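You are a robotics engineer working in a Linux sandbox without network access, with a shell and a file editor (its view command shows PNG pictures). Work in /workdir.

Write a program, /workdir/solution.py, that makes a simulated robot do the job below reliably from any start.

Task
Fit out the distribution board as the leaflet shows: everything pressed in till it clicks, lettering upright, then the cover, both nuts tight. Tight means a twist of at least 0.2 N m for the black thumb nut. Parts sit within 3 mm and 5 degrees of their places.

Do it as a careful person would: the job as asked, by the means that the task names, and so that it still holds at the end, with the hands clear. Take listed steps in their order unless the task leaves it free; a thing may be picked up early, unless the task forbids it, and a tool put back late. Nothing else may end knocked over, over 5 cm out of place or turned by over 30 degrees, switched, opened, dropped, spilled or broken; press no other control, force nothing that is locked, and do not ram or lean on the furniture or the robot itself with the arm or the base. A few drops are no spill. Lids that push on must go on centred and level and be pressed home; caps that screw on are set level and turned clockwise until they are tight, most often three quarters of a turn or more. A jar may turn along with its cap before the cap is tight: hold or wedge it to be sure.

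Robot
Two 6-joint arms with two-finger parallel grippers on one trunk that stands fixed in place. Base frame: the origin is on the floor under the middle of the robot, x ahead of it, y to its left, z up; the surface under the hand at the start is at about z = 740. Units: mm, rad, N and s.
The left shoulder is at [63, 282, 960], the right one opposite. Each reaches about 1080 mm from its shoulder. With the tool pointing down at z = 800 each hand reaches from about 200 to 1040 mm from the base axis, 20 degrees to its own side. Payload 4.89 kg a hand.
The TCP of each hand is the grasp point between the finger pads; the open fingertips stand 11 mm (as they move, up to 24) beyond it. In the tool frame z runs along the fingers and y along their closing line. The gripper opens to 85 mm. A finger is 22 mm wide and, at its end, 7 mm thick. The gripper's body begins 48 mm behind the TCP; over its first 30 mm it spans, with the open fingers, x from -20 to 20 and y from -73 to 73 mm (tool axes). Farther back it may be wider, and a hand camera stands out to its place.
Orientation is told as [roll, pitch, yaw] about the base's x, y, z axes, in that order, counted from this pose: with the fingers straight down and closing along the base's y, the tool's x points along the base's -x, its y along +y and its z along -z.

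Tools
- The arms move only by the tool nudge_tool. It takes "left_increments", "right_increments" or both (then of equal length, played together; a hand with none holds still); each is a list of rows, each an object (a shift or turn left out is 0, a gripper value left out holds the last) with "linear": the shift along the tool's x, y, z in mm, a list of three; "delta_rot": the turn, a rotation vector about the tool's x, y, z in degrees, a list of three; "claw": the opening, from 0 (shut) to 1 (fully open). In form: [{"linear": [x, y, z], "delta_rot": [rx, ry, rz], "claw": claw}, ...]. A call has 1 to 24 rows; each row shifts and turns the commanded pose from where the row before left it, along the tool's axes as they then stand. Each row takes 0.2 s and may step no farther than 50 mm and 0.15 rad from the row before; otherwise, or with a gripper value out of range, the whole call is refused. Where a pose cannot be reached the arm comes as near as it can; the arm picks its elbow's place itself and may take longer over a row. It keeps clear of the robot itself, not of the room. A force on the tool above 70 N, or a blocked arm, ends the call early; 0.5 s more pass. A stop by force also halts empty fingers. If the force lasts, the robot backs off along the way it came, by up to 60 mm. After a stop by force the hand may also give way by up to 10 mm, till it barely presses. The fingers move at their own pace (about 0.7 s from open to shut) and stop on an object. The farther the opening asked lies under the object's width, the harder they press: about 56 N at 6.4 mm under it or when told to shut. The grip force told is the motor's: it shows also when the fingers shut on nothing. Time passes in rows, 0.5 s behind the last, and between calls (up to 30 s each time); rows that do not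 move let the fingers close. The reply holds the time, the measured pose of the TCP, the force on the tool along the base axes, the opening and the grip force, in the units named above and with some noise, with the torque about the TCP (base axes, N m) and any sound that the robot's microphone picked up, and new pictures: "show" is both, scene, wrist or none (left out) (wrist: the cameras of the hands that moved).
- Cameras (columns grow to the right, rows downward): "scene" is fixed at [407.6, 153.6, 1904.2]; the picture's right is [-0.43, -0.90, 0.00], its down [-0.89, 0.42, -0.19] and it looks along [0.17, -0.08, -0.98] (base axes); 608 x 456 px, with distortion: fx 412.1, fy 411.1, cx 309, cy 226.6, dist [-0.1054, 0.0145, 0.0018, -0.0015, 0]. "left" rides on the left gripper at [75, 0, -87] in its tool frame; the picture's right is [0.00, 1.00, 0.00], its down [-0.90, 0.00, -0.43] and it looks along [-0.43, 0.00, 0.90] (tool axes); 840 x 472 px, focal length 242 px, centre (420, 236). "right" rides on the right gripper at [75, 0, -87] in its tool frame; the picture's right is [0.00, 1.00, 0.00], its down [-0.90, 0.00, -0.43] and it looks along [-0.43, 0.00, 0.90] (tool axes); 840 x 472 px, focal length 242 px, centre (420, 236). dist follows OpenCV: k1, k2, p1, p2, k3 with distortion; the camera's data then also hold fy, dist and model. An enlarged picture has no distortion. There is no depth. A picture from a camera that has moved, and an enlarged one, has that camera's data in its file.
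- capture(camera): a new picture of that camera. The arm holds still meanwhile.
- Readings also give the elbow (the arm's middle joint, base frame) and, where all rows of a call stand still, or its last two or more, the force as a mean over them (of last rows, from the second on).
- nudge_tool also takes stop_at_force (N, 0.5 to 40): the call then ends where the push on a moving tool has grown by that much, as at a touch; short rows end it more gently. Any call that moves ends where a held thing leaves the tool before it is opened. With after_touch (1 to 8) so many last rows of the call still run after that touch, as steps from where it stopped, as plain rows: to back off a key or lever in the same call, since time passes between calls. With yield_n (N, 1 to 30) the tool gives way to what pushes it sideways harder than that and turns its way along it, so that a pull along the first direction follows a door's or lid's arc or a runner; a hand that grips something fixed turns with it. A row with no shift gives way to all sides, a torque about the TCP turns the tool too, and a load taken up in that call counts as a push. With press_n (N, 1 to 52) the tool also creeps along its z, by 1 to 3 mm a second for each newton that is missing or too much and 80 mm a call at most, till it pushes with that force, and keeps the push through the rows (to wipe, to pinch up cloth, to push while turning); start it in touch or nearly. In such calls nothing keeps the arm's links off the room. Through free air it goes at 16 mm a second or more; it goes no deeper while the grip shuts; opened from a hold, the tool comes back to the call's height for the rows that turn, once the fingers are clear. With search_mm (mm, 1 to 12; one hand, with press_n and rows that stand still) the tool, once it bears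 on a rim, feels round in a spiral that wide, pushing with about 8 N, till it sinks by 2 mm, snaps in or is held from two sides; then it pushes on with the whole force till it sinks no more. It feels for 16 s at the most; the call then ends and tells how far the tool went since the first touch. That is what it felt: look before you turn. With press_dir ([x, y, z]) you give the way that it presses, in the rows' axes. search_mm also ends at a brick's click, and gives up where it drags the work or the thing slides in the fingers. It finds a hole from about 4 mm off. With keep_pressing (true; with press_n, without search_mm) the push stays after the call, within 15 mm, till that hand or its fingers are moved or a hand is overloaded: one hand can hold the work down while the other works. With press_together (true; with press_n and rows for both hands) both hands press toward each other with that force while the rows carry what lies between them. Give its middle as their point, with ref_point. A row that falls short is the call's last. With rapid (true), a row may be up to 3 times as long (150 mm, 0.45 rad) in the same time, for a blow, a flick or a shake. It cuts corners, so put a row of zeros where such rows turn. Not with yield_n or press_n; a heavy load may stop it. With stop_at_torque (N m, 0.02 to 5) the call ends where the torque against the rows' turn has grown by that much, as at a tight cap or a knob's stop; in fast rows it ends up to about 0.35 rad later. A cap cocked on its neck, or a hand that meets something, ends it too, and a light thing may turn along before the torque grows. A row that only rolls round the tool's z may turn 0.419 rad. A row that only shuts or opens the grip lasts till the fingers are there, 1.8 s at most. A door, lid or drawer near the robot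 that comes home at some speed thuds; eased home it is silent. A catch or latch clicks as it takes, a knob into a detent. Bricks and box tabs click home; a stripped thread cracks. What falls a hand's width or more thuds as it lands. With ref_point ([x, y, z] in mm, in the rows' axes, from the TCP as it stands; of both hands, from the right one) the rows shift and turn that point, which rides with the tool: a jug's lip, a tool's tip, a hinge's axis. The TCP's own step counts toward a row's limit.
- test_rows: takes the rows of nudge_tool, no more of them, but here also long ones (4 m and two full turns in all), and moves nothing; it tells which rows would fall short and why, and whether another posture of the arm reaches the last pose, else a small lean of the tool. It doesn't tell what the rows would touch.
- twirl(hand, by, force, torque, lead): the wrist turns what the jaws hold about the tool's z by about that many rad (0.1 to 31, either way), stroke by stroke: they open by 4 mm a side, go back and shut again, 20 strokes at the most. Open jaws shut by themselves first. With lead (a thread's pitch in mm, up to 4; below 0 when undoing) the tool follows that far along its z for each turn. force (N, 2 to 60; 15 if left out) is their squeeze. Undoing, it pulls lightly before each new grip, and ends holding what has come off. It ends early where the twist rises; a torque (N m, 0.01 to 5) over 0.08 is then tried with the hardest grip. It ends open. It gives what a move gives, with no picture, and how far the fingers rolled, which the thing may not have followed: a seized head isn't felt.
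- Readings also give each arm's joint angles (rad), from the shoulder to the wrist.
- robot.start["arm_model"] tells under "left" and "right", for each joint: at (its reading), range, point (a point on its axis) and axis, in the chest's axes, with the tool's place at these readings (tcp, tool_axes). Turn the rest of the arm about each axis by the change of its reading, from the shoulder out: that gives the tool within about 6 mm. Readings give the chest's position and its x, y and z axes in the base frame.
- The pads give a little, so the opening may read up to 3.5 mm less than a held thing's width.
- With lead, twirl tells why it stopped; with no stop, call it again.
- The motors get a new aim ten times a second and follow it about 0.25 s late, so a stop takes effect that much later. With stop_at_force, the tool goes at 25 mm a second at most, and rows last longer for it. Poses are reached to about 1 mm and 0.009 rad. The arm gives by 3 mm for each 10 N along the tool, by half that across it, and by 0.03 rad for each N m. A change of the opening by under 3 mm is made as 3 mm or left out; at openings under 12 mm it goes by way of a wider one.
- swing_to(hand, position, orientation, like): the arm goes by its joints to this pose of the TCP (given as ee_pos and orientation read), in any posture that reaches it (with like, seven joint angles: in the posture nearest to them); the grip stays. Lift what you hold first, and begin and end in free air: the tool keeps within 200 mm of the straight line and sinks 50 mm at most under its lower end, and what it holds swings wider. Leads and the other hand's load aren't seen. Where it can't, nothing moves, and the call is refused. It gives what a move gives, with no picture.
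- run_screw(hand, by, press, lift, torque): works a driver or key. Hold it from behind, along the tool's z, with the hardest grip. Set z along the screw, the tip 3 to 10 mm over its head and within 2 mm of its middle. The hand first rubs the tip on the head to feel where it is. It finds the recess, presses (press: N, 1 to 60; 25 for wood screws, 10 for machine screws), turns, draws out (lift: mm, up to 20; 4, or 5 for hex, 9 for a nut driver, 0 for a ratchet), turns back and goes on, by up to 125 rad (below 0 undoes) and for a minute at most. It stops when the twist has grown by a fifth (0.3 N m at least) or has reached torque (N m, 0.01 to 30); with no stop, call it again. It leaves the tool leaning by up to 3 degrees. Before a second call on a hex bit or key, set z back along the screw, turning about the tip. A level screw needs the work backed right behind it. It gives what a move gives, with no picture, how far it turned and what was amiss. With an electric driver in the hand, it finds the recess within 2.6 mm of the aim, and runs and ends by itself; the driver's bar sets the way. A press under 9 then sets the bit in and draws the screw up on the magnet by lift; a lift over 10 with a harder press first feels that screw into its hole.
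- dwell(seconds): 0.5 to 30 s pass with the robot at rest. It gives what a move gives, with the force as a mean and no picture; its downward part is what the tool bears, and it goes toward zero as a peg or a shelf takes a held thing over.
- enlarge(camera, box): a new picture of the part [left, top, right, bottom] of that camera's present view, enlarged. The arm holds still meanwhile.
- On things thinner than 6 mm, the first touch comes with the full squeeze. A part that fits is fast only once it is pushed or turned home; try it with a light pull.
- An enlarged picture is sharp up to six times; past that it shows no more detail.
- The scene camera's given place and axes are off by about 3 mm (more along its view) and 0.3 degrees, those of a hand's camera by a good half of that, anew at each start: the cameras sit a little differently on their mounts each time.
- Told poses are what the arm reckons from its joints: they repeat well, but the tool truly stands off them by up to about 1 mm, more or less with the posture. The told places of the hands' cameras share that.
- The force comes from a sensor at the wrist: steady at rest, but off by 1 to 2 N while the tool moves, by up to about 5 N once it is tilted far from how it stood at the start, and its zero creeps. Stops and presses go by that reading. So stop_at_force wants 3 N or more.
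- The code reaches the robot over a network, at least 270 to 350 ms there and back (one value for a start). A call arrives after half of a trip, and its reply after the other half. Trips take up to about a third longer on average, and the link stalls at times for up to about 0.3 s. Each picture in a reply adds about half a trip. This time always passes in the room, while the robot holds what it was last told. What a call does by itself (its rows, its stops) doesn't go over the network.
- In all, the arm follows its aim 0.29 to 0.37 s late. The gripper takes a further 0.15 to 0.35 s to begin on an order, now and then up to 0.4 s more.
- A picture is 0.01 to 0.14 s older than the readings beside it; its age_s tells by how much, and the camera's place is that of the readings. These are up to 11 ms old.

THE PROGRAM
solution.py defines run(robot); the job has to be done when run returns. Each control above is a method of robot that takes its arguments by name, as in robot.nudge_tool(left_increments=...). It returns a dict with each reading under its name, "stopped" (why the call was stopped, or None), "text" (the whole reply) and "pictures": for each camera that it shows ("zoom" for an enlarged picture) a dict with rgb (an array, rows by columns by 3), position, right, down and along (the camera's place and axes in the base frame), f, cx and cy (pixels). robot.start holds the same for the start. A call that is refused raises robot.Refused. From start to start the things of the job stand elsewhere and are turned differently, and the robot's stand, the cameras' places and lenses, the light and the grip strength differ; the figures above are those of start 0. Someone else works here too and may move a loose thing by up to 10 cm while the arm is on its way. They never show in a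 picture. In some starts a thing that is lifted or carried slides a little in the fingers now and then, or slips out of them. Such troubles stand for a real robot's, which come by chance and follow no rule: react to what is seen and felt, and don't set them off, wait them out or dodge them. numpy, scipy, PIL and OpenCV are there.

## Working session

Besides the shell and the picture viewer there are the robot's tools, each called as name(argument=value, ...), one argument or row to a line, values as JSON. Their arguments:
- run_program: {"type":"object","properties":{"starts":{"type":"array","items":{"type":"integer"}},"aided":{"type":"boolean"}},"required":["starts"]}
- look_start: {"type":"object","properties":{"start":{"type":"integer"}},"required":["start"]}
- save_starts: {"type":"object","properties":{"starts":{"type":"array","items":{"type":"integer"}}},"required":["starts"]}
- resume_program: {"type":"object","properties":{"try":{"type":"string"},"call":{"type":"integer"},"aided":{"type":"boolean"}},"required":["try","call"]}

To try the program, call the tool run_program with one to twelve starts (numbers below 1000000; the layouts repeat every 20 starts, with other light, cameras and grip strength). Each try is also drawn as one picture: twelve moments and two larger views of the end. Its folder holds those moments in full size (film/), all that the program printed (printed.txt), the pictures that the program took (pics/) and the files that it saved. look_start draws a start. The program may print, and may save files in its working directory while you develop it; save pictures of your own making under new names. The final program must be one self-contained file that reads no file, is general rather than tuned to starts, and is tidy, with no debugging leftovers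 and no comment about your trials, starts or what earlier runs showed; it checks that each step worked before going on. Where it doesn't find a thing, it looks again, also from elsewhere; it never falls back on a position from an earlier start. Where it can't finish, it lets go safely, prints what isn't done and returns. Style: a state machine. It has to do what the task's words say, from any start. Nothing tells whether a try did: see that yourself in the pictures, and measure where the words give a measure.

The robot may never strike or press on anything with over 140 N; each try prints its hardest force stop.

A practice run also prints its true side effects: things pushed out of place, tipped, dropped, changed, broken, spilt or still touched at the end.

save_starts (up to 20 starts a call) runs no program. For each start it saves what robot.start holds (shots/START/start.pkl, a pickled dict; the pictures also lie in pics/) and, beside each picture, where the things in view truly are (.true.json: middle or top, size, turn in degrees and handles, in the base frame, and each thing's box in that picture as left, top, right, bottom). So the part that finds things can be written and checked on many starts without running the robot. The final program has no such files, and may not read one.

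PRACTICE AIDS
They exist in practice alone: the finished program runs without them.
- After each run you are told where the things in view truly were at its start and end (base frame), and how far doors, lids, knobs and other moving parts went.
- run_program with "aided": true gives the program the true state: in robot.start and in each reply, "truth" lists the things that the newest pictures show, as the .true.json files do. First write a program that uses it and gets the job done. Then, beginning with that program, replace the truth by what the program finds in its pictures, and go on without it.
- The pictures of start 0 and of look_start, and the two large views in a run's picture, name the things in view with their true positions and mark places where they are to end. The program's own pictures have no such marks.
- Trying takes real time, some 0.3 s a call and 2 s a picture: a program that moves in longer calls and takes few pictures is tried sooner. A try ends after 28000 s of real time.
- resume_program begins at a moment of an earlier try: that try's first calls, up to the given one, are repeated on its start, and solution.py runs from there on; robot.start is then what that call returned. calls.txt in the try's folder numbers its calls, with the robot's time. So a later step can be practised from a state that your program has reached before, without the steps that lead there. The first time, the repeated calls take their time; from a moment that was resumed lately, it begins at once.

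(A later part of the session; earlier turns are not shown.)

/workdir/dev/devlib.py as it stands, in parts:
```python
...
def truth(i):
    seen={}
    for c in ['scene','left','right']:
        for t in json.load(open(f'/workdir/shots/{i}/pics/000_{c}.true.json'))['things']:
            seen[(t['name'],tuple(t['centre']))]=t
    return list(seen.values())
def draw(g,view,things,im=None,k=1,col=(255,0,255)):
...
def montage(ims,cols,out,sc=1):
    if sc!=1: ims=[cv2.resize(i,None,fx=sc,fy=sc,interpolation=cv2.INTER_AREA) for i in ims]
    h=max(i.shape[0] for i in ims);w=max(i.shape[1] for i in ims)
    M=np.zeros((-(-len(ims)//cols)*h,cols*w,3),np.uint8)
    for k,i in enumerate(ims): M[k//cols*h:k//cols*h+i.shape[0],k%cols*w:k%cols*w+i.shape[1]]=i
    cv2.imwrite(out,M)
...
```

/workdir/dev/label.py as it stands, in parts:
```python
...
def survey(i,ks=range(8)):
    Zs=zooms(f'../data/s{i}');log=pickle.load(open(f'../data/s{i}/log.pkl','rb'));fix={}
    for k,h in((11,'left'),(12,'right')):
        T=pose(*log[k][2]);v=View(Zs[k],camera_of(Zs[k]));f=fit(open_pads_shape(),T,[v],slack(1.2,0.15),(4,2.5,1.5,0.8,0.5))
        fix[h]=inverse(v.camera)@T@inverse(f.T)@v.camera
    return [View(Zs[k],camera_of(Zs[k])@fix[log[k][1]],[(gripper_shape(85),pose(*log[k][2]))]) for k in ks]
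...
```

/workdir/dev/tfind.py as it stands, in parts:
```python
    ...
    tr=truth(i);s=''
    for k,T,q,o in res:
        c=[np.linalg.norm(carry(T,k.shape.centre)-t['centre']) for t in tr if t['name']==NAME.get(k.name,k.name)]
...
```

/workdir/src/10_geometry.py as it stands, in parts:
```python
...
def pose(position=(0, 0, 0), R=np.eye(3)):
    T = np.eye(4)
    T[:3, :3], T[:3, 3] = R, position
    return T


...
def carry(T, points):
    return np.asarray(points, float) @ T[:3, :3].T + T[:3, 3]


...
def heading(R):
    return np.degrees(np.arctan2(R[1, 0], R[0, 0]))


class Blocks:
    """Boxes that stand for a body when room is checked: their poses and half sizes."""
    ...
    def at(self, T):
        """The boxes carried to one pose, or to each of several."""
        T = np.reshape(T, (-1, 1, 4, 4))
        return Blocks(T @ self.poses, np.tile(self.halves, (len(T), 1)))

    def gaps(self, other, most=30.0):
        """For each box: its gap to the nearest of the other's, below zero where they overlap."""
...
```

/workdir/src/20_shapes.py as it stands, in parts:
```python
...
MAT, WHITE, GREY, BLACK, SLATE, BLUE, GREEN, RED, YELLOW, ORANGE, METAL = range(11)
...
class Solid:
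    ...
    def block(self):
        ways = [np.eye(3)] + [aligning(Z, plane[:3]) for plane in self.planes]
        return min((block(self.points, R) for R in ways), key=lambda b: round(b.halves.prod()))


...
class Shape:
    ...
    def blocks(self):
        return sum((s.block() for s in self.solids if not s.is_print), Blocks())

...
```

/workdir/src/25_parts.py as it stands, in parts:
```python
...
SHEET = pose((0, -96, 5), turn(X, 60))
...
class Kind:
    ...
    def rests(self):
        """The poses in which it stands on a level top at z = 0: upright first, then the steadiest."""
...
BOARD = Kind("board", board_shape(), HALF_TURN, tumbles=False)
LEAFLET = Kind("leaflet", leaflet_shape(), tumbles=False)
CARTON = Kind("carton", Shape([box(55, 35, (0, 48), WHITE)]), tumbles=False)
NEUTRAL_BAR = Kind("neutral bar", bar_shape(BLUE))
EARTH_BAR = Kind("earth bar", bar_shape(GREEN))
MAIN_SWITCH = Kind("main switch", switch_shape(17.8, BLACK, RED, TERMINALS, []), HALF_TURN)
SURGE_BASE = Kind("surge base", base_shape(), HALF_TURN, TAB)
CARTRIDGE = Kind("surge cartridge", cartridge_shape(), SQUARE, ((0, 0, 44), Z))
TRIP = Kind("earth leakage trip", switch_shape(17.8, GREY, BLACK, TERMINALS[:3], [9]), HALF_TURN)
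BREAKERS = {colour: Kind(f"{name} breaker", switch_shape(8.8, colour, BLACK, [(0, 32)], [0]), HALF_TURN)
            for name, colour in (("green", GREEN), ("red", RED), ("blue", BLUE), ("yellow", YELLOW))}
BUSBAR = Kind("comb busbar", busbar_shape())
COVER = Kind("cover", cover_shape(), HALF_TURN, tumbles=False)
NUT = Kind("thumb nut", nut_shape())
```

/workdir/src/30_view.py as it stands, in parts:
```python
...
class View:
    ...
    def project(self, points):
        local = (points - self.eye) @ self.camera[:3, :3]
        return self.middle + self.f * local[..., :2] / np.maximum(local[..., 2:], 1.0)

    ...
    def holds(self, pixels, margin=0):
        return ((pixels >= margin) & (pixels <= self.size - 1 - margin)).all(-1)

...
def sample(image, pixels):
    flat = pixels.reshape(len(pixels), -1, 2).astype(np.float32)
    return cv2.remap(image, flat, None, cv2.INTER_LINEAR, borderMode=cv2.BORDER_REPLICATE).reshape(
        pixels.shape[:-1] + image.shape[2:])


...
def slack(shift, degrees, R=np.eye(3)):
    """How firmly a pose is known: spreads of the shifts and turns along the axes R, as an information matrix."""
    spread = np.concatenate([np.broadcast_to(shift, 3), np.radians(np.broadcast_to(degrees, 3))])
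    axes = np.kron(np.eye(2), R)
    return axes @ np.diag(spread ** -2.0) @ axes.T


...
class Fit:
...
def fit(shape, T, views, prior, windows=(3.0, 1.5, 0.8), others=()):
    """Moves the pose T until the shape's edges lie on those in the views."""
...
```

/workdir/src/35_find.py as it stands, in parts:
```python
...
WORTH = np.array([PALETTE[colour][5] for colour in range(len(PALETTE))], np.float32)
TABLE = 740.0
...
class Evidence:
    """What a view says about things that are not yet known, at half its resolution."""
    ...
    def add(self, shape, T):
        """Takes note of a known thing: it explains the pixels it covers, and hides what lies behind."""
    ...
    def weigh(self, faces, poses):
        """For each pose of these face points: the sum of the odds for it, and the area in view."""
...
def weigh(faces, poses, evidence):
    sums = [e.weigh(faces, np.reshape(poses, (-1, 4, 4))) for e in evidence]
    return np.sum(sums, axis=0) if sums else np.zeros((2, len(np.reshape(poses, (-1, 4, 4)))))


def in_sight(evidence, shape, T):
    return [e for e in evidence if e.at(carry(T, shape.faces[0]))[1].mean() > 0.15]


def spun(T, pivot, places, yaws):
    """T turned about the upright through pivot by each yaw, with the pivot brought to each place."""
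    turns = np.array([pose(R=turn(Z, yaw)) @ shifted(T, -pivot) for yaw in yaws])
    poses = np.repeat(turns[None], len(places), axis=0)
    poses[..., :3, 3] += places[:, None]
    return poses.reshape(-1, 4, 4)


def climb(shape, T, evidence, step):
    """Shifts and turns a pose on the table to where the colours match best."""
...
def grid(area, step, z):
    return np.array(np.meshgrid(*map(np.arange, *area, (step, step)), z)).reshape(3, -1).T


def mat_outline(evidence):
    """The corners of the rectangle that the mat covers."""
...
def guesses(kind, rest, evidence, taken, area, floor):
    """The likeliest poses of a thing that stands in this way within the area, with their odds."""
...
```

```bash
cd /workdir/dev; export OMP_NUM_THREADS=1 OPENBLAS_NUM_THREADS=1; python3 - <<'E'
from label import *
ims=[]
for i in (4,6,7):
    V=survey(i,range(9));F=pickle.load(open(f'../data/found{i}.pkl','rb'))
    KK={k.name:k for k in [BOARD,LEAFLET,COVER,CARTON,NEUTRAL_BAR,EARTH_BAR,MAIN_SWITCH,SURGE_BASE,CARTRIDGE,TRIP,*BREAKERS.values(),BUSBAR,NUT]}
    known=[(KK[n].shape,T) for n,T in F if 'nut' not in n]
    E=[Evidence(v,known) for v in V]
    taken=sum((block(shape.points).at(T) for shape, T in known), Blocks())
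    for rest in NUT.rests[:3]: print('guess',[(round(o),T[:3,3].round()) for o,T in guesses(NUT,rest,E,taken,mat_outline(E),TABLE)])
    for t in truth(i):
        if 'nut' in t['name']:
            c=np.array(t['centre']);T=pose(c-8*Z);print(i,c,weigh(NUT.shape.faces,T,E).ravel(),[weigh(NUT.shape.faces,T,[e]).ravel().round() for e in E])
            if min([99]+[np.linalg.norm(c[:2]-T[:2,3]) for n,T in F if 'nut' in n])>4:
                for v in V:
                    p=v.project(c).astype(int)
                    if v.holds(p,5):
                        im=cv2.copyMakeBorder(v.rgb[:,:,::-1],60,60,60,60,0)[p[1]:p[1]+120,p[0]:p[0]+120];ims.append(cv2.resize(im,None,fx=2,fy=2))
montage(ims,6,'../pics/m.png')
E
```

```text
guess [(1915, array([ 833., -122.,  740.])), (558, array([610., 146., 740.])), (783, array([ 744., -231.,  740.])), (731, array([612., 120., 740.]))]
guess [(1519, array([ 833., -122.,  756.])), (759, array([ 740., -230.,  756.])), (1534, array([ 833., -123.,  756.])), (458, array([612., 150., 756.]))]
guess [(1229, array([ 830., -115.,  752.])), (606, array([616., 152., 752.])), (667, array([ 747., -219.,  752.])), (710, array([610., 122., 752.]))]
4 [ 907. -402.  748.] [ 790.76 1098.16] [array([0., 0.], dtype=float32), array([0., 0.], dtype=float32), array([0., 0.], dtype=float32), array([0., 0.], dtype=float32), array([0., 0.], dtype=float32), array([390., 403.], dtype=float32), array([0., 0.], dtype=float32), array([295., 473.], dtype=float32), array([105., 221.], dtype=float32)]
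4 [ 833. -123.  748.] [1793.21 1808.53] [array([0., 0.], dtype=float32), array([0., 0.], dtype=float32), array([0., 0.], dtype=float32), array([0., 0.], dtype=float32), array([640., 598.], dtype=float32), array([518., 604.], dtype=float32), array([0., 0.], dtype=float32), array([547., 459.], dtype=float32), array([ 88., 147.], dtype=float32)]
guess [(3069, array([717., -41., 740.])), (3077, array([718., -36., 740.])), (3018, array([716., -43., 740.])), (2463, array([720., -29., 740.]))]
guess [(3027, array([717., -41., 756.])), (2859, array([720., -29., 756.])), (2937, array([716., -42., 756.])), (2977, array([717., -38., 756.]))]
guess [(2990, array([718., -39., 752.])), (3003, array([724., -42., 752.])), (2687, array([714., -25., 752.])), (2964, array([722., -49., 752.]))]
6 [ 436. -123.  748.] [1918.29 2080.77] [array([0., 0.], dtype=float32), array([472., 520.], dtype=float32), array([851., 789.], dtype=float32), array([595., 772.], dtype=float32), array([0., 0.], dtype=float32), array([0., 0.], dtype=float32), array([0., 0.], dtype=float32), array([0., 0.], dtype=float32), array([0., 0.], dtype=float32)]
6 [ 725. -266.  748.] [2487.13 2883.79] [array([0., 0.], dtype=float32), array([319., 352.], dtype=float32), array([302., 443.], dtype=float32), array([283., 351.], dtype=float32), array([0., 0.], dtype=float32), array([622., 692.], dtype=float32), array([0., 0.], dtype=float32), array([515., 605.], dtype=float32), array([446., 442.], dtype=float32)]
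guess [(2876, array([711., -86., 740.])), (2913, array([709., -87., 740.])), (2983, array([710., -88., 740.])), (2375, array([ 752., -435.,  740.]))]
guess [(2866, array([711., -85., 756.])), (2748, array([712., -83., 756.])), (2774, array([710., -85., 756.])), (2769, array([711., -91., 756.]))]
guess [(2851, array([713., -78., 752.])), (2844, array([711., -76., 752.])), (2947, array([718., -82., 752.])), (2821, array([718., -91., 752.]))]
7 [423. -54. 748.] [2164.65 2203.97] [array([0., 0.], dtype=float32), array([663., 598.], dtype=float32), array([625., 718.], dtype=float32), array([876., 889.], dtype=float32), array([0., 0.], dtype=float32), array([0., 0.], dtype=float32), array([0., 0.], dtype=float32), array([0., 0.], dtype=float32), array([0., 0.], dtype=float32)]
7 [ 753. -434.  748.] [2149.97 2611.76] [array([0., 0.], dtype=float32), array([191., 245.], dtype=float32), array([344., 355.], dtype=float32), array([240., 322.], dtype=float32), array([0., 0.], dtype=float32), array([553., 512.], dtype=float32), array([0., 0.], dtype=float32), array([544., 738.], dtype=float32), array([277., 440.], dtype=float32)]
```

```bash
cd /workdir; ls -la pics/m.png; git status 2>/dev/null | head -3; sed -n '/^def guesses/,$p' src/35_find.py
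```

```text
-rw-r--r-- 1 agent agent 956321 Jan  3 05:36 pics/m.png
def guesses(kind, rest, evidence, taken, area, floor):
    """The likeliest poses of a thing that stands in this way within the area, with their odds."""
    shape = kind.shape
    points, normals, colours, areas = shape.faces
    rise = normals @ rest[2, :3]
    on_top = rise > min(0.7, 0.9 * rise.max())
    colour = np.bincount(colours[on_top], (WORTH[colours] * areas)[on_top]).argmax()
    tell = np.nonzero(on_top & (colours == colour))[0]
    heights = points[tell] @ rest[2, :3]
    anchor = tell[(np.linalg.norm(points[tell] - points[tell].mean(0), axis=1) + 2 * heights).argmin()]
    pivot, step = carry(rest, points[anchor]), np.clip(shape.radius / 12, 2.5, 14)
    places = grid(area, step, floor + pivot[2])
    best, empty = np.zeros(len(places)), np.zeros(len(places))
    for e in evidence:
        index, shown = e.at(places)
        best = np.maximum(best, e.matches[2 * colour + (rise[anchor] > 0.7), index] * (1 - e.explained[index]) * shown)
        empty = np.maximum(empty, e.matches[MAT, index] * shown)
    places = places[(best > 0.4) & (empty < 0.6)]
    places = places[block([(0, 0, 1 - pivot[2]), (0, 0, 0)]).at(spun(np.eye(4), 0 * Z, places, [0])).gaps(taken, 1) > 0]
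    if not len(places):
        return []
    poses = spun(rest, pivot, places, np.arange(0, 360, 12))
    chance = np.clip(rise + 0.5, 0, 1)
    for count, keep in ((24, 4), (150, 1)):
        ladder = np.cumsum(areas * chance)
        few = np.searchsorted(ladder, (np.arange(count) + 0.5) / count * ladder[-1])
        faces, odds = (points[few], normals[few], colours[few], 1 / chance[few]), np.zeros(len(poses))
        centres = poses[:, :3] @ [*shape.centre, 1]
        for e in evidence:
            seen = e.at(centres)[1] | (shape.radius > 100)
            if seen.any():
                odds[seen] += e.weigh(faces, poses[seen])[0]
        order = np.argsort(-odds.reshape(len(places), -1))[:, :keep] + np.arange(0, len(odds), len(odds) // len(places))[:, None]
        order = order[np.argsort(-odds[order[:, 0]])[:400]]
        places, poses, odds, centres = order, poses[order.ravel()], odds[order.ravel()], centres[order.ravel()]
    found, least = [], max(0, 0.3 * odds.max())
    while len(found) < 4 and odds.max() > least:
        T = poses[odds.argmax()]
        odds[np.linalg.norm(centres - carry(T, shape.centre), axis=1) < 0.6 * shape.radius] = 0
        found.append(climb(shape, T, in_sight(evidence, shape, T), step / 2))
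    return found


RESTING = slack((5, 5, 1), (0.4, 0.4, 5))


def best_variant(kind, T, evidence):
    """Of the poses with the same outline, the one whose colours match best: its odds, area and pose."""
    return max(((*weigh(kind.shape.faces, V, evidence)[:, 0], V) for V in kind.variants(T)), key=lambda v: v[0])


def blocks_of(things):
    return sum((shape.blocks.at(T) for shape, T in things), Blocks())


def search(kinds, evidence, known, area, floor=TABLE, ways=3):
    """Looks for things of these kinds, the plainest first. Returns (kind, pose) for those that it finds."""
    kinds, known, found = list(kinds), list(known), []
    while kinds:
        offers, taken = [], sum((block(shape.points).at(T) for shape, T in known if T[2, 3] > floor - 5), Blocks())
        for kind in dict.fromkeys(kinds):
            rough = [g for rest in kind.rests[:ways] for g in guesses(kind, rest, evidence, taken, area, floor)]
            rough.sort(key=lambda g: -g[0])
            offers += [(kind, T) for odds, T in rough[:4] if odds > 0.3 * rough[0][0]]
        fits = []
        for kind, T in offers:
            views = [e.view for e in in_sight(evidence, kind.shape, T)]
            windows = (16, 8, 4, 2) if kind.shape.radius > 100 else (3.5, 2)
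            T = best_variant(kind, fit(kind.shape, T, views, RESTING, windows, known).T, evidence)[2]
            singles = [fit(kind.shape, T, [v], slack(1.2, 0.3), (2,), known) for v in views]
            count = sum(f.count for f in singles)
            fits.append((kind, Fit(T, sum(f.quality * f.count for f in singles) / max(count, 1), count)))
        before = len(found)
        while fits := [(k, f) for k, f in fits if k in kinds and f.quality > 0.4]:
            odds, seen = np.array([weigh(k.shape.faces, f.T, evidence)[:, 0] for k, f in fits]).T
            kind, best = fits.pop(odds.argmax())
            if odds.max() > 0.3 * seen[odds.argmax()] and kind.shape.blocks.at(best.T).gaps(blocks_of(known)).min() > -3:
                kinds.remove(kind)
                found.append((kind, best.T, best.quality, odds.max() / seen[odds.argmax()]))
                known.append((kind.shape, best.T))
                for e in evidence:
                    e.add(kind.shape, best.T)
        if len(found) == before:
            break
    return found
```

```bash
cd /workdir; python3 - <<'E'
s=open('src/35_find.py').read()
i=s.index("def guesses(")
s=s[:i]+'''def likely_places(shape, rest, evidence, taken, area, floor):
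    """A telling point on top of a thing that stands in this way, and the places where its colour shows."""
    points, normals, colours, areas = shape.faces
    rise = normals @ rest[2, :3]
    on_top = rise > min(0.7, 0.9 * rise.max())
    colour = np.bincount(colours[on_top], (WORTH[colours] * areas)[on_top]).argmax()
    tell = np.nonzero(on_top & (colours == colour))[0]
    heights = points[tell] @ rest[2, :3]
    anchor = tell[(np.linalg.norm(points[tell] - points[tell].mean(0), axis=1) + 2 * heights).argmin()]
    pivot = carry(rest, points[anchor])
    places = grid(area, np.clip(shape.radius / 12, 2.5, 14), floor + pivot[2])
    best, empty = np.zeros(len(places)), np.zeros(len(places))
    for e in evidence:
        index, shown = e.at(places)
        best = np.maximum(best, e.matches[2 * colour + (rise[anchor] > 0.7), index] * (1 - e.explained[index]) * shown)
        empty = np.maximum(empty, e.matches[MAT, index] * shown)
    places = places[(best > 0.4) & (empty < 0.6)]
    plumb = block([(0, 0, 1 - pivot[2]), (0, 0, 0)])
    return pivot, places[plumb.at(spun(np.eye(4), 0 * Z, places, [0])).gaps(taken, 1) > 0]


def guesses(shape, rest, evidence, taken, area, floor):
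    """The likeliest poses of a thing that stands in this way within the area, with their odds."""
    pivot, places = likely_places(shape, rest, evidence, taken, area, floor)
    if not len(places):
        return []
    points, normals, colours, areas = shape.faces
    chance = np.clip(normals @ rest[2, :3] + 0.5, 0, 1)
    ladder = np.cumsum(areas * chance)
    by_place = spun(rest, pivot, places, np.arange(0, 360, 12)).reshape(len(places), -1, 4, 4)
    for count, yaws in ((24, 4), (150, 1)):
        few = np.searchsorted(ladder, (np.arange(count) + 0.5) / count * ladder[-1])
        faces, poses = (points[few], normals[few], colours[few], 1 / chance[few]), by_place.reshape(-1, 4, 4)
        odds = np.zeros(len(poses))
        for e in evidence:
            seen = e.at(poses[:, :3] @ [*shape.centre, 1])[1] | (shape.radius > 100)
            if seen.any():
                odds[seen] += e.weigh(faces, poses[seen])[0]
        odds = odds.reshape(len(by_place), -1)
        rows = np.argsort(-odds.max(1))[:400, None]
        by_place, odds = by_place[rows, np.argsort(-odds[rows[:, 0]])[:, :yaws]], odds[rows[:, 0]].max(1)
    found, least, centres = [], max(0, 0.3 * odds.max()), by_place[:, 0, :3] @ [*shape.centre, 1]
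    while len(found) < 4 and odds.max() > least:
        T = by_place[odds.argmax(), 0]
        odds[np.linalg.norm(centres - carry(T, shape.centre), axis=1) < max(0.6 * shape.radius, 22)] = 0
        found.append(climb(shape, T, in_sight(evidence, shape, T), np.clip(shape.radius / 24, 1.2, 7)))
    return found


RESTING = slack((5, 5, 1), (0.4, 0.4, 5))


def best_variant(kind, T, evidence):
    """Of the poses with the same outline, the one whose colours match best."""
    variants = kind.variants(T)
    return variants[np.argmax([weigh(kind.shape.faces, V, evidence)[0, 0] for V in variants])]


def blocks_of(things):
    return sum((shape.blocks.at(T) for shape, T in things), Blocks())


def bounds_of(things):
    return sum((block(shape.points).at(T) for shape, T in things), Blocks())


def settle(kind, T, evidence, known):
    """Fits a rough pose to the edges in all views, and judges it in each view by itself."""
    views = [e.view for e in in_sight(evidence, kind.shape, T)]
    windows = (16, 8, 4, 2) if kind.shape.radius > 100 else (3.5, 2)
    T = best_variant(kind, fit(kind.shape, T, views, RESTING, windows, known).T, evidence)
    singles = [fit(kind.shape, T, [view], slack(1.2, 0.3), (2,), known) for view in views]
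    count = sum(single.count for single in singles)
    return Fit(T, sum(single.quality * single.count for single in singles) / max(count, 1), count)


def search(kinds, evidence, known, area, floor=TABLE, ways=3, patience=3):
    """Looks for things of these kinds, the plainest first. Returns (kind, pose) for those that it finds."""
    kinds, known, found = list(kinds), list(known), []
    refused = {kind: [] for kind in kinds}
    while kinds and patience:
        offers = []
        for kind in dict.fromkeys(kinds):
            taken = bounds_of([(shape, T) for shape, T in known if T[2, 3] > floor - 5] + refused[kind])
            rough = [g for rest in kind.rests[:ways] for g in guesses(kind.shape, rest, evidence, taken, area, floor)]
            rough.sort(key=lambda g: -g[0])
            offers += [(kind, settle(kind, T, evidence, known)) for odds, T in rough[:6] if odds > 0.3 * rough[0][0]]
        count, left = len(found), offers
        while left := [(kind, offer) for kind, offer in left if kind in kinds and offer.quality > 0.45]:
            odds, seen = np.array([weigh(kind.shape.faces, offer.T, evidence)[:, 0] for kind, offer in left]).T
            best = np.argmax(odds * [offer.quality for _, offer in left])
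            kind, offer = left.pop(best)
            if odds[best] > 0.3 * seen[best] and kind.shape.blocks.at(offer.T).gaps(blocks_of(known)).min() > -3:
                kinds.remove(kind)
                found.append((kind, offer.T))
                known.append((kind.shape, offer.T))
                for e in evidence:
                    e.add(kind.shape, offer.T)
        if len(found) == count:
            patience = patience - 1 if offers else 0
            for kind, offer in offers:
                refused[kind].append((kind.shape, offer.T))
    return found
'''
open('src/35_find.py','w').write(s)
t=open('dev/tfind.py').read()
t=t.replace("for k,T,q,o in res:","for k,T in res:\n        q=o=1")
open('dev/tfind.py','w').write(t)
E
cd dev; export OMP_NUM_THREADS=1 OPENBLAS_NUM_THREADS=1; (python3 tfind.py 0 1 2 3 4 5 6 7 8 9 > a.txt 2>&1 & python3 tfind.py 10 11 12 13 14 15 16 17 18 19 > b.txt 2>&1; wait); cat a.txt b.txt
```

```text
0 [ 320 -565 1080  595] [ 1.4  4.6 11.7 12.9]  []  [thumb nut [ 829. -309.] err 3.2 q 1.00 o 1.00]
1 [ 295 -610  980  540] [ 1.3  4.2 11.3 12.7]  [] 
2 [ 295 -560 1025  595] [ 1.3  4.3 11.6 12.6]  [] 
3 [ 295 -610  975  545] [ 1.3  4.  10.1 11.6]  [] 
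4 [ 315 -630 1075  495] [ 1.3  5.2 14.2 15.9]  [] 
5 [ 315 -610 1080  545] [ 1.2  4.1  9.8 11.1]  [] 
6 [ 295 -610  975  540] [ 1.2  3.9 10.3 16.6] MISS ['thumb nut'] 
7 [ 295 -630  975  495] [ 1.2  4.1 11.1 15.3] MISS ['thumb nut'] 
8 [ 295 -560  975  595] [ 1.2  4.1 12.5 13.7]  [] 
9 [ 315 -610 1080  545] [ 1.2  3.7  9.7 11. ]  [] 
10 [ 315 -610 1075  540] [ 1.4  4.  11.2 12.2]  [] 
11 [ 315 -610 1075  540] [ 1.4  4.2 11.3 12.8]  [] 
12 [ 300 -560 1030  595] [ 1.4  4.5 11.7 13.7]  [] 
13 [ 295 -610  975  545] [ 1.2  3.9 11.9 13.6]  []  [thumb nut [ 695. -258.] err 3.1 q 1.00 o 1.00]
14 [ 365 -560 1125  590] [ 1.3  3.8 10.1 11.2]  [] 
15 [ 300 -565 1025  595] [ 1.3  4.2 10.9 12.6]  [] 
16 [ 295 -610 1020  540] [ 1.2  4.2 11.8 13.3]  [] 
17 [ 365 -560 1120  590] [ 1.2  3.6 10.  11.1]  [] 
18 [ 315 -630 1080  495] [ 1.3  3.6 10.6 11.9]  [] 
19 [ 300 -610 1025  545] [ 1.2  4.2 11.7 13.4]  [] 
```

```bash
cd /workdir/dev; export OMP_NUM_THREADS=1 OPENBLAS_NUM_THREADS=1; python3 - <<'E'
from label import *
ims=[]
for i in (6,7):
    V=survey(i,range(9));F=pickle.load(open(f'../data/found{i}.pkl','rb'))
    KK={k.name:k for k in [BOARD,LEAFLET,COVER,CARTON,NEUTRAL_BAR,EARTH_BAR,MAIN_SWITCH,SURGE_BASE,CARTRIDGE,TRIP,*BREAKERS.values(),BUSBAR,NUT]}
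    known=[(KK[n].shape,T) for n,T in F]
    print([(n,T[:3,3].round()) for n,T in F if 'nut' in n or 'trip' in n or 'main' in n or 'board' in n])
    c=np.array([717,-41,750]) if i==6 else np.array([711,-86,750])
    for v in V:
        p=v.project(c).astype(int)
        if v.holds(p,5):
            im=cv2.copyMakeBorder(draw(globals(),v,known),90,90,90,90,0)[p[1]:p[1]+180,p[0]:p[0]+180];ims.append(cv2.resize(im,None,fx=1.6,fy=1.6))
montage(ims,6,'../pics/m.png')
E
```

```text
[('board', array([605., -40., 741.])), ('earth leakage trip', array([743., -42., 741.])), ('main switch', array([850., 339., 758.])), ('thumb nut', array([ 725., -265.,  741.]))]
[('board', array([605., -90., 740.])), ('earth leakage trip', array([739., -93., 740.])), ('main switch', array([902., 189., 759.]))]
```

View /workdir/pics/m.png

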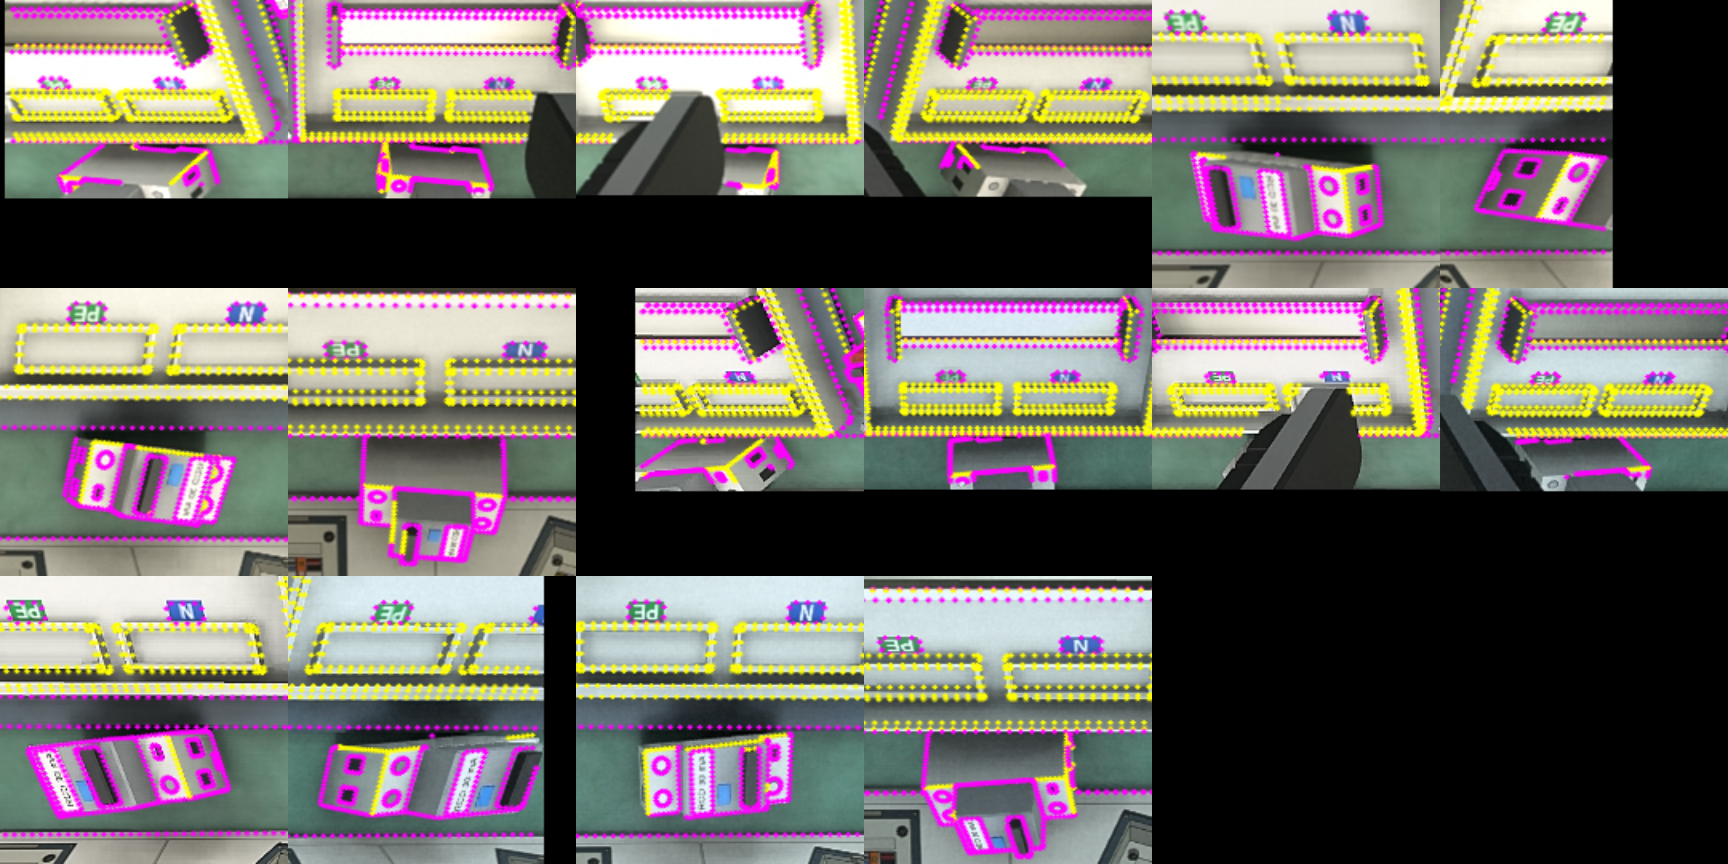

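```bash
cd /workdir; python3 - <<'E'
s=open('src/35_find.py').read()
s=s.replace('''        odds = odds.reshape(len(by_place), -1)
''','''        good = np.nonzero(odds > 0)[0]
        good = good[np.argsort(-odds[good])[:4000]]
        odds[good[core.at(poses[good]).gaps(taken, 1) < 0]] = 0
        odds = odds.reshape(len(by_place), -1)
''')
s=s.replace('''    ladder = np.cumsum(areas * chance)
    by_place''','''    ladder, core = np.cumsum(areas * chance), block(shape.centre + 0.7 * (shape.points - shape.centre))
    by_place''')
open('src/35_find.py','w').write(s)
E
cd dev; export OMP_NUM_THREADS=1 OPENBLAS_NUM_THREADS=1; (python3 tfind.py 0 1 2 3 4 5 6 7 8 9 > a.txt 2>&1 & python3 tfind.py 10 11 12 13 14 15 16 17 18 19 > b.txt 2>&1; wait); cat a.txt b.txt
```

```text
0 [ 320 -565 1080  595] [ 1.3  4.5 11.3 12.3]  [] 
1 [ 295 -610  980  540] [ 1.2  3.9 10.4 11.8]  [] 
2 [ 295 -560 1025  595] [ 1.2  4.1 11.4 12.5]  [] 
3 [ 295 -610  975  545] [ 1.3  4.  10.2 11.9]  [] 
4 [ 315 -630 1075  495] [ 1.3  5.2 14.3 15.8]  [] 
5 [ 315 -610 1080  545] [ 1.2  4.1  9.8 11.1]  [] 
6 [ 295 -610  975  540] [ 1.2  4.  10.3 11.4]  []  [thumb nut [ 436. -123.] err 3.6 q 1.00 o 1.00] [thumb nut [ 724. -256.] err 3.7 q 1.00 o 1.00]
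7 [ 295 -630  975  495] [ 1.2  4.  11.  12.2]  [] 
8 [ 295 -560  975  595] [ 1.2  4.2 12.8 14.2]  [] 
9 [ 315 -610 1080  545] [ 1.3  3.7  9.6 10.7]  [] 
10 [ 315 -610 1075  540] [ 1.3  4.  10.8 11.7]  [] 
11 [ 315 -610 1075  540] [ 1.2  3.8 10.4 11.8]  [] 
12 [ 300 -560 1030  595] [ 1.2  4.  11.2 13.3]  [] 
13 [ 295 -610  975  545] [ 1.2  4.  12.1 13.8]  []  [thumb nut [ 695. -258.] err 3.1 q 1.00 o 1.00]
14 [ 365 -560 1125  590] [ 1.3  3.9 10.2 11.3]  [] 
15 [ 300 -565 1025  595] [ 1.2  4.2 11.  12.8]  [] 
16 [ 295 -610 1020  540] [ 1.2  4.2 11.8 13.3]  [] 
17 [ 365 -560 1120  590] [ 1.2  3.6 10.3 11.5]  [] 
18 [ 315 -630 1080  495] [ 1.2  3.5 11.  12.3]  [] 
19 [ 300 -610 1025  545] [ 1.3  4.3 11.9 13.5]  [] 
```

```bash
cd /workdir/dev; export OMP_NUM_THREADS=1 OPENBLAS_NUM_THREADS=1; python3 - <<'E'
from label import *
ims=[]
for i in range(20):
    V=survey(i,[8]);F=dict(pickle.load(open(f'../data/found{i}.pkl','rb')))
    T=F['leaflet'];f=fit(LEAFLET.shape,T,V,slack(3,1),(4,2,1));print(i,f.quality,f.T[:3,3].round(1),round(heading(f.T),1),F['board'][:2,3].round(),end=' | ')
    T=f.T@SHEET
    xs,ys=np.meshgrid(np.arange(40,160,1/3),np.arange(100,0,-1/3))
    P=carry(T,np.stack([xs,ys,0*xs],-1))
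    ims.append(sample(V[0].rgb,V[0].project(P))[:,:,::-1])
montage(ims,5,'../pics/m.png')
E
```

```text
0 0.9855595667870036 [949.5 -29.8 741.9] -96.4 [706.  10.] | 1 0.9920948616600791 [852.4 -73.7 741.7] -88.5 [604. -40.] | 2 1.0 [922.9  91.9 740.5] -89.4 [655.  10.] | 3 0.9921259842519685 [852.7 -33.2 740.4] -87.3 [605. -40.] | 4 0.9301470588235294 [962.6 -55.6 742. ] -91.4 [706. -90.] | 5 0.948905109489051 [976.7 -38.9 741.3] -90.0 [705. -39.] | 6 0.9107142857142857 [877.6 -39.4 741.7] -89.9 [605. -40.] | 7 0.9126984126984127 [874.9 -92.7 741.6] -89.4 [605. -90.] | 8 0.9365079365079365 [878.    8.2 741. ] -90.2 [605.  10.] | 9 0.9962962962962963 [969.6 -76.8 741.7] -89.5 [705. -39.] | 10 0.8284671532846716 [977.1 -40.8 741.3] -90.0 [704. -41.] | 11 0.9927007299270073 [977.5 -39.6 740.9] -89.9 [705. -41.] | 12 0.9919354838709677 [910.3  15.  742.7] -88.6 [657.  11.] | 13 0.9748201438848921 [877.8 -39.1 741.7] -90.0 [605. -39.] | 14 0.7335907335907336 [1026.5   13.4  741. ] -89.7 [755.  12.] | 15 0.9894366197183099 [919.2   7.6 739.8] -88.0 [654.  10.] | 16 0.9963503649635036 [927.4 -39.3 740.6] -90.0 [655. -40.] | 17 0.803030303030303 [1026.1   12.   739.7] -89.5 [754.  11.] | 18 0.9256505576208178 [976.9 -89.9 741.4] -90.5 [705. -90.] | 19 0.9927536231884058 [927.  -38.5 741.6] -89.6 [655. -39.] | 
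```

View /workdir/pics/m.png

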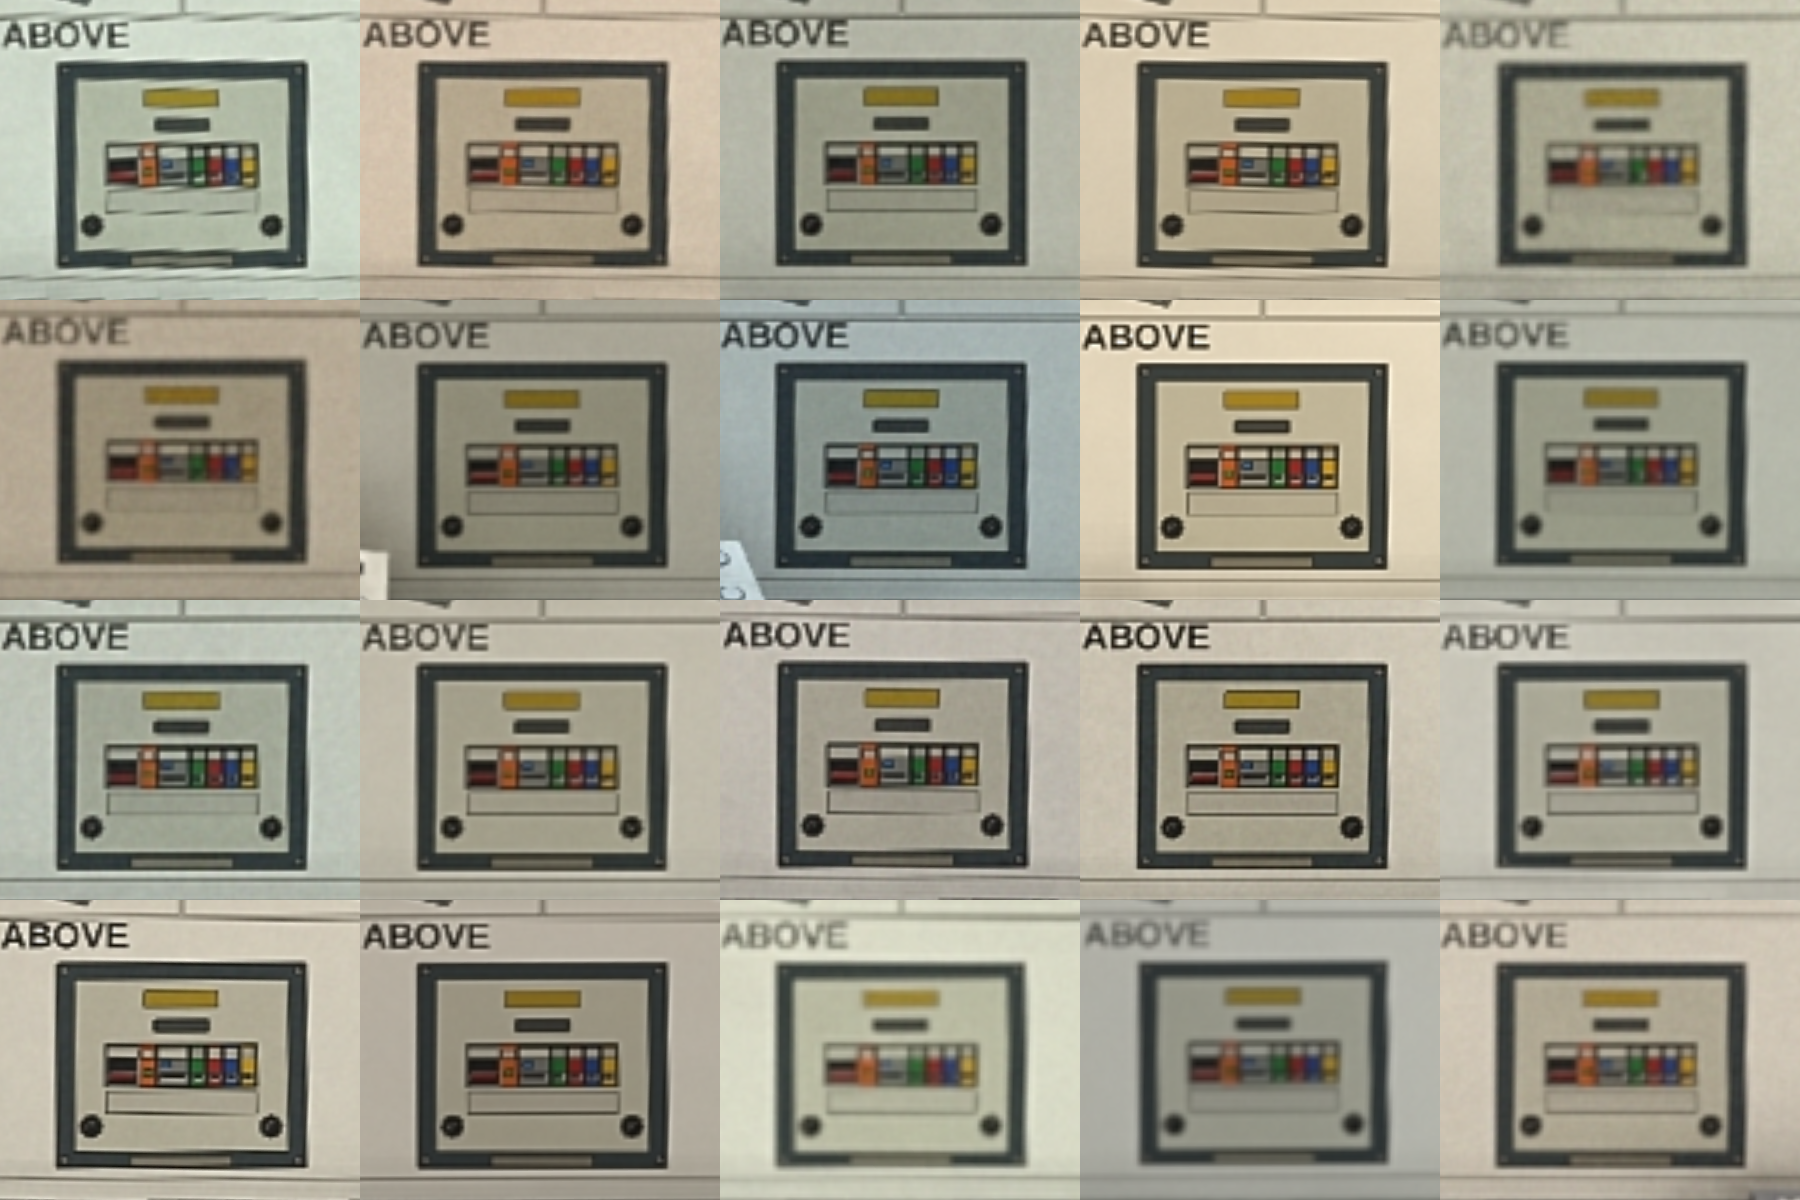

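```bash
cd /workdir; python3 - <<'E'
import pickle
d=pickle.load(open('shots/0/start.pkl','rb'))
for s in ('left','right'): print(s,d['arm_model'][s]['range'],d['arm_model'][s]['at'])
print(d['text'][-900:])
E
cat runs/008*/printed.txt | grep -E "step1[0-9]|touch|press|open" | cut -c1-330 | head -30
```

```text
left [[-2.96706, 2.96706], [-1.65806, 1.95477], [0.0, 0.0], [0.03491, 2.86234], [-1.15192, 4.76475], [-2.96706, 2.96706], [-3.05433, 3.05433]] [-0.02147, 0.07889, 0.0, 1.74515, 1.82422, 1.5708, -0.02077]
right [[-2.96706, 2.96706], [-1.65806, 1.95477], [0.0, 0.0], [0.03491, 2.86234], [-1.15192, 4.76475], [-2.96706, 2.96706], [-3.05433, 3.05433]] [0.17837, 0.28414, 0.0, 1.4673, 1.75161, 1.5708, 0.1782]
time: 0.0
left_ee_pos: [575.9, 296.9, 1043.5]
left_orientation: [0.0, 0.0, 0.0]
left_contact_force: [0.0, 0.0, 0.0]
left_ft_torque: [0.0, 0.0, 0.0]
left_opening: 85.2
left_grasp_force: 0.1
left_joint angles: [-0.021, 0.079, 0.0, 1.745, 1.824, 1.571, -0.021]
left_elbow: [94.0, 414.0, 1384.2]
right_ee_pos: [631.4, -180.9, 1055.7]
right_orientation: [0.0, 0.0, 0.0]
right_contact_force: [0.0, 0.0, 0.0]
right_ft_torque: [0.0, 0.0, 0.0]
right_opening: 85.2
right_grasp_force: 0.1
right_joint angles: [0.178, 0.284, 0.0, 1.468, 1.752, 1.571, 0.178]
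right_elbow: [176.2, -392.1, 1367.9]
chest position: [-0.0, 0.2, 959.9]
chest axes: [[1.0, 0.0, 0.0], [0.0, 1.0, 0.0], [0.0, 0.0, 1.0]]
touch 85 751.0 [400.4  60.  751.1] [-0.1 -0.3  1.4] [ 0.02 -0.02  0.02] 85.0 0.0 | stopped in row 19 (left hand): the force on the tool changed by as much as was asked; the commanded pose now lies on the row's line, as far along as the tool got | ["left joints allow a turn about the tool's z of: [3.491, -2.443]", "stopped in row
touch 45 762.4 [400.2  59.8 761.8] [0.2 0.4 0.6] [-0.01  0.03  0.01] 45.2 0.2 | stopped in row 18 (left hand): the force on the tool changed by as much as was asked; the commanded pose now lies on the row's line, as far along as the tool got | ["left joints allow a turn about the tool's z of: [3.491, -2.443]", "stopped in row 18
touch 18 765.0 [400.   60.2 764.2] [-0.4 -0.3  0.3] [ 0.06 -0.06  0.02] 18.4 0.1 | stopped in row 17 (left hand): the force on the tool changed by as much as was asked; the commanded pose now lies on the row's line, as far along as the tool got | ["left joints allow a turn about the tool's z of: [3.491, -2.443]", "stopped in row
touch 0 764.9 [399.9  59.9 764. ] [ 0.  -0.1  0.1] [ 0.01 -0.02  0.02] 0.0 40.0 | stopped in row 19 (left hand): the force on the tool changed by as much as was asked; the commanded pose now lies on the row's line, as far along as the tool got | ["left joints allow a turn about the tool's z of: [3.491, -2.443]", "stopped in row 
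step10 [705.4 -47.3 825.4] [ 0.4  0.1 -0.4] [-0.03  0.04  0.02] 44.8 55.1 | None | ["left joints allow a turn about the tool's z of: [5.061, -0.873]"] {"left joints allow a turn about the tool's z of": [5.061, -0.873], 'truth': [{'name': 'board cover', 'centre': [597.0, -326.0, 773.0], 'size': [230.0, 186.0, 65.0], 'yaw': 31.0, 
step11 [705.5 -47.3 825.1] [0.3 0.3 0.1] [-0.04  0.04  0.02] 44.8 54.7 | None | ["left joints allow a turn about the tool's z of: [5.061, -0.873]"] {"left joints allow a turn about the tool's z of": [5.061, -0.873], 'truth': [{'name': 'board cover', 'centre': [597.0, -326.0, 773.0], 'size': [230.0, 186.0, 65.0], 'yaw': 31.0, 'ti
step12 [705.5 -47.3 825.1] [0.3 0.6 3. ] [-0.08  0.07  0.02] 44.8 54.9 | None | ["left joints allow a turn about the tool's z of: [5.061, -0.873]"] {"left joints allow a turn about the tool's z of": [5.061, -0.873], 'truth': [{'name': 'board cover', 'centre': [597.0, -326.0, 773.0], 'size': [230.0, 186.0, 65.0], 'yaw': 31.0, 'ti
step13 [705.5 -47.3 825. ] [-0.1  0.3  5.1] [0.   0.07 0.01] 44.8 55.6 | None | ["left joints allow a turn about the tool's z of: [5.061, -0.873]"] {"left joints allow a turn about the tool's z of": [5.061, -0.873], 'truth': [{'name': 'board cover', 'centre': [597.0, -326.0, 773.0], 'size': [230.0, 186.0, 65.0], 'yaw': 31.0, 'ti
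step14 [705.5 -47.4 825. ] [-0.5  0.7  7. ] [-0.02  0.1   0.  ] 44.8 55.7 | None | ["left joints allow a turn about the tool's z of: [5.061, -0.873]"] {"left joints allow a turn about the tool's z of": [5.061, -0.873], 'truth': [{'name': 'board cover', 'centre': [597.0, -326.0, 773.0], 'size': [230.0, 186.0, 65.0], 'yaw': 31.0, 
step15 [705.6 -47.4 825. ] [-0.9  1.1  9. ] [-0.02  0.12  0.  ] 44.8 55.1 | None | ["left joints allow a turn about the tool's z of: [5.061, -0.873]"] {"left joints allow a turn about the tool's z of": [5.061, -0.873], 'truth': [{'name': 'board cover', 'centre': [597.0, -326.0, 773.0], 'size': [230.0, 186.0, 65.0], 'yaw': 31.0, 
step16 [705.6 -47.5 825. ] [-1.4  1.2 10.6] [-0.01  0.12  0.  ] 44.8 55.4 | None | ["left joints allow a turn about the tool's z of: [5.061, -0.873]"] {"left joints allow a turn about the tool's z of": [5.061, -0.873], 'truth': [{'name': 'board cover', 'centre': [597.0, -326.0, 773.0], 'size': [230.0, 186.0, 65.0], 'yaw': 31.0, 
step17 [705.6 -47.6 824.9] [-1.8  1.1 12.4] [ 0.07  0.15 -0.01] 44.8 54.8 | None | ["left joints allow a turn about the tool's z of: [5.061, -0.873]"] {"left joints allow a turn about the tool's z of": [5.061, -0.873], 'truth': [{'name': 'board cover', 'centre': [597.0, -326.0, 773.0], 'size': [230.0, 186.0, 65.0], 'yaw': 31.0, 
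step18 [705.6 -47.7 824.9] [-2.   1.4 14.5] [ 0.05  0.18 -0.01] 44.8 55.6 | None | ["left joints allow a turn about the tool's z of: [5.061, -0.873]"] {"left joints allow a turn about the tool's z of": [5.061, -0.873], 'truth': [{'name': 'board cover', 'centre': [597.0, -326.0, 773.0], 'size': [230.0, 186.0, 65.0], 'yaw': 31.0, 
step19 [705.6 -47.8 824.9] [-2.   1.5 16.4] [0.1  0.27 0.  ] 44.8 54.6 | None | ["left joints allow a turn about the tool's z of: [5.061, -0.873]"] {"left joints allow a turn about the tool's z of": [5.061, -0.873], 'truth': [{'name': 'board cover', 'centre': [597.0, -326.0, 773.0], 'size': [230.0, 186.0, 65.0], 'yaw': 31.0, 'ti
open [705.3 -47.2 823.7] [-0.2 -0.1 -0.3] [ 0.   -0.03  0.04] 56.0 0.0 | None | ["left joints allow a turn about the tool's z of: [5.061, -0.873]"] {"left joints allow a turn about the tool's z of": [5.061, -0.873], 'truth': [{'name': 'board cover', 'centre': [597.0, -326.0, 773.0], 'size': [230.0, 186.0, 65.0], 'yaw': 31.0, 'ti
touch [705.1  26.4 822.2] [-0.6  0.1  0.8] [-0.03 -0.07  0.01] 44.8 54.7 | stopped in row 21 (left hand): the force on the tool changed by as much as was asked; the commanded pose now lies on the row's line, as far along as the tool got | ["left joints allow a turn about the tool's z of: [4.887, -1.047]", "stopped in row 21 (lef
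press [705.2  26.3 822.1] [-11.    5.4  44.5] [0.13 0.61 0.05] 44.8 54.3 | None | ["left joints allow a turn about the tool's z of: [4.887, -1.047]"] {"left joints allow a turn about the tool's z of": [4.887, -1.047], 'truth': [{'name': 'board cover', 'centre': [597.0, -326.0, 773.0], 'size': [230.0, 186.0, 65.0], 'yaw': 31.0, '
open [705.3  26.1 822.1] [-0.5 -0.1  0.7] [ 0.03 -0.07  0.  ] 56.0 0.0 | None | ["left joints allow a turn about the tool's z of: [4.887, -1.047]"] {"left joints allow a turn about the tool's z of": [4.887, -1.047], 'truth': [{'name': 'board cover', 'centre': [597.0, -326.0, 773.0], 'size': [230.0, 186.0, 65.0], 'yaw': 31.0, 'ti
```

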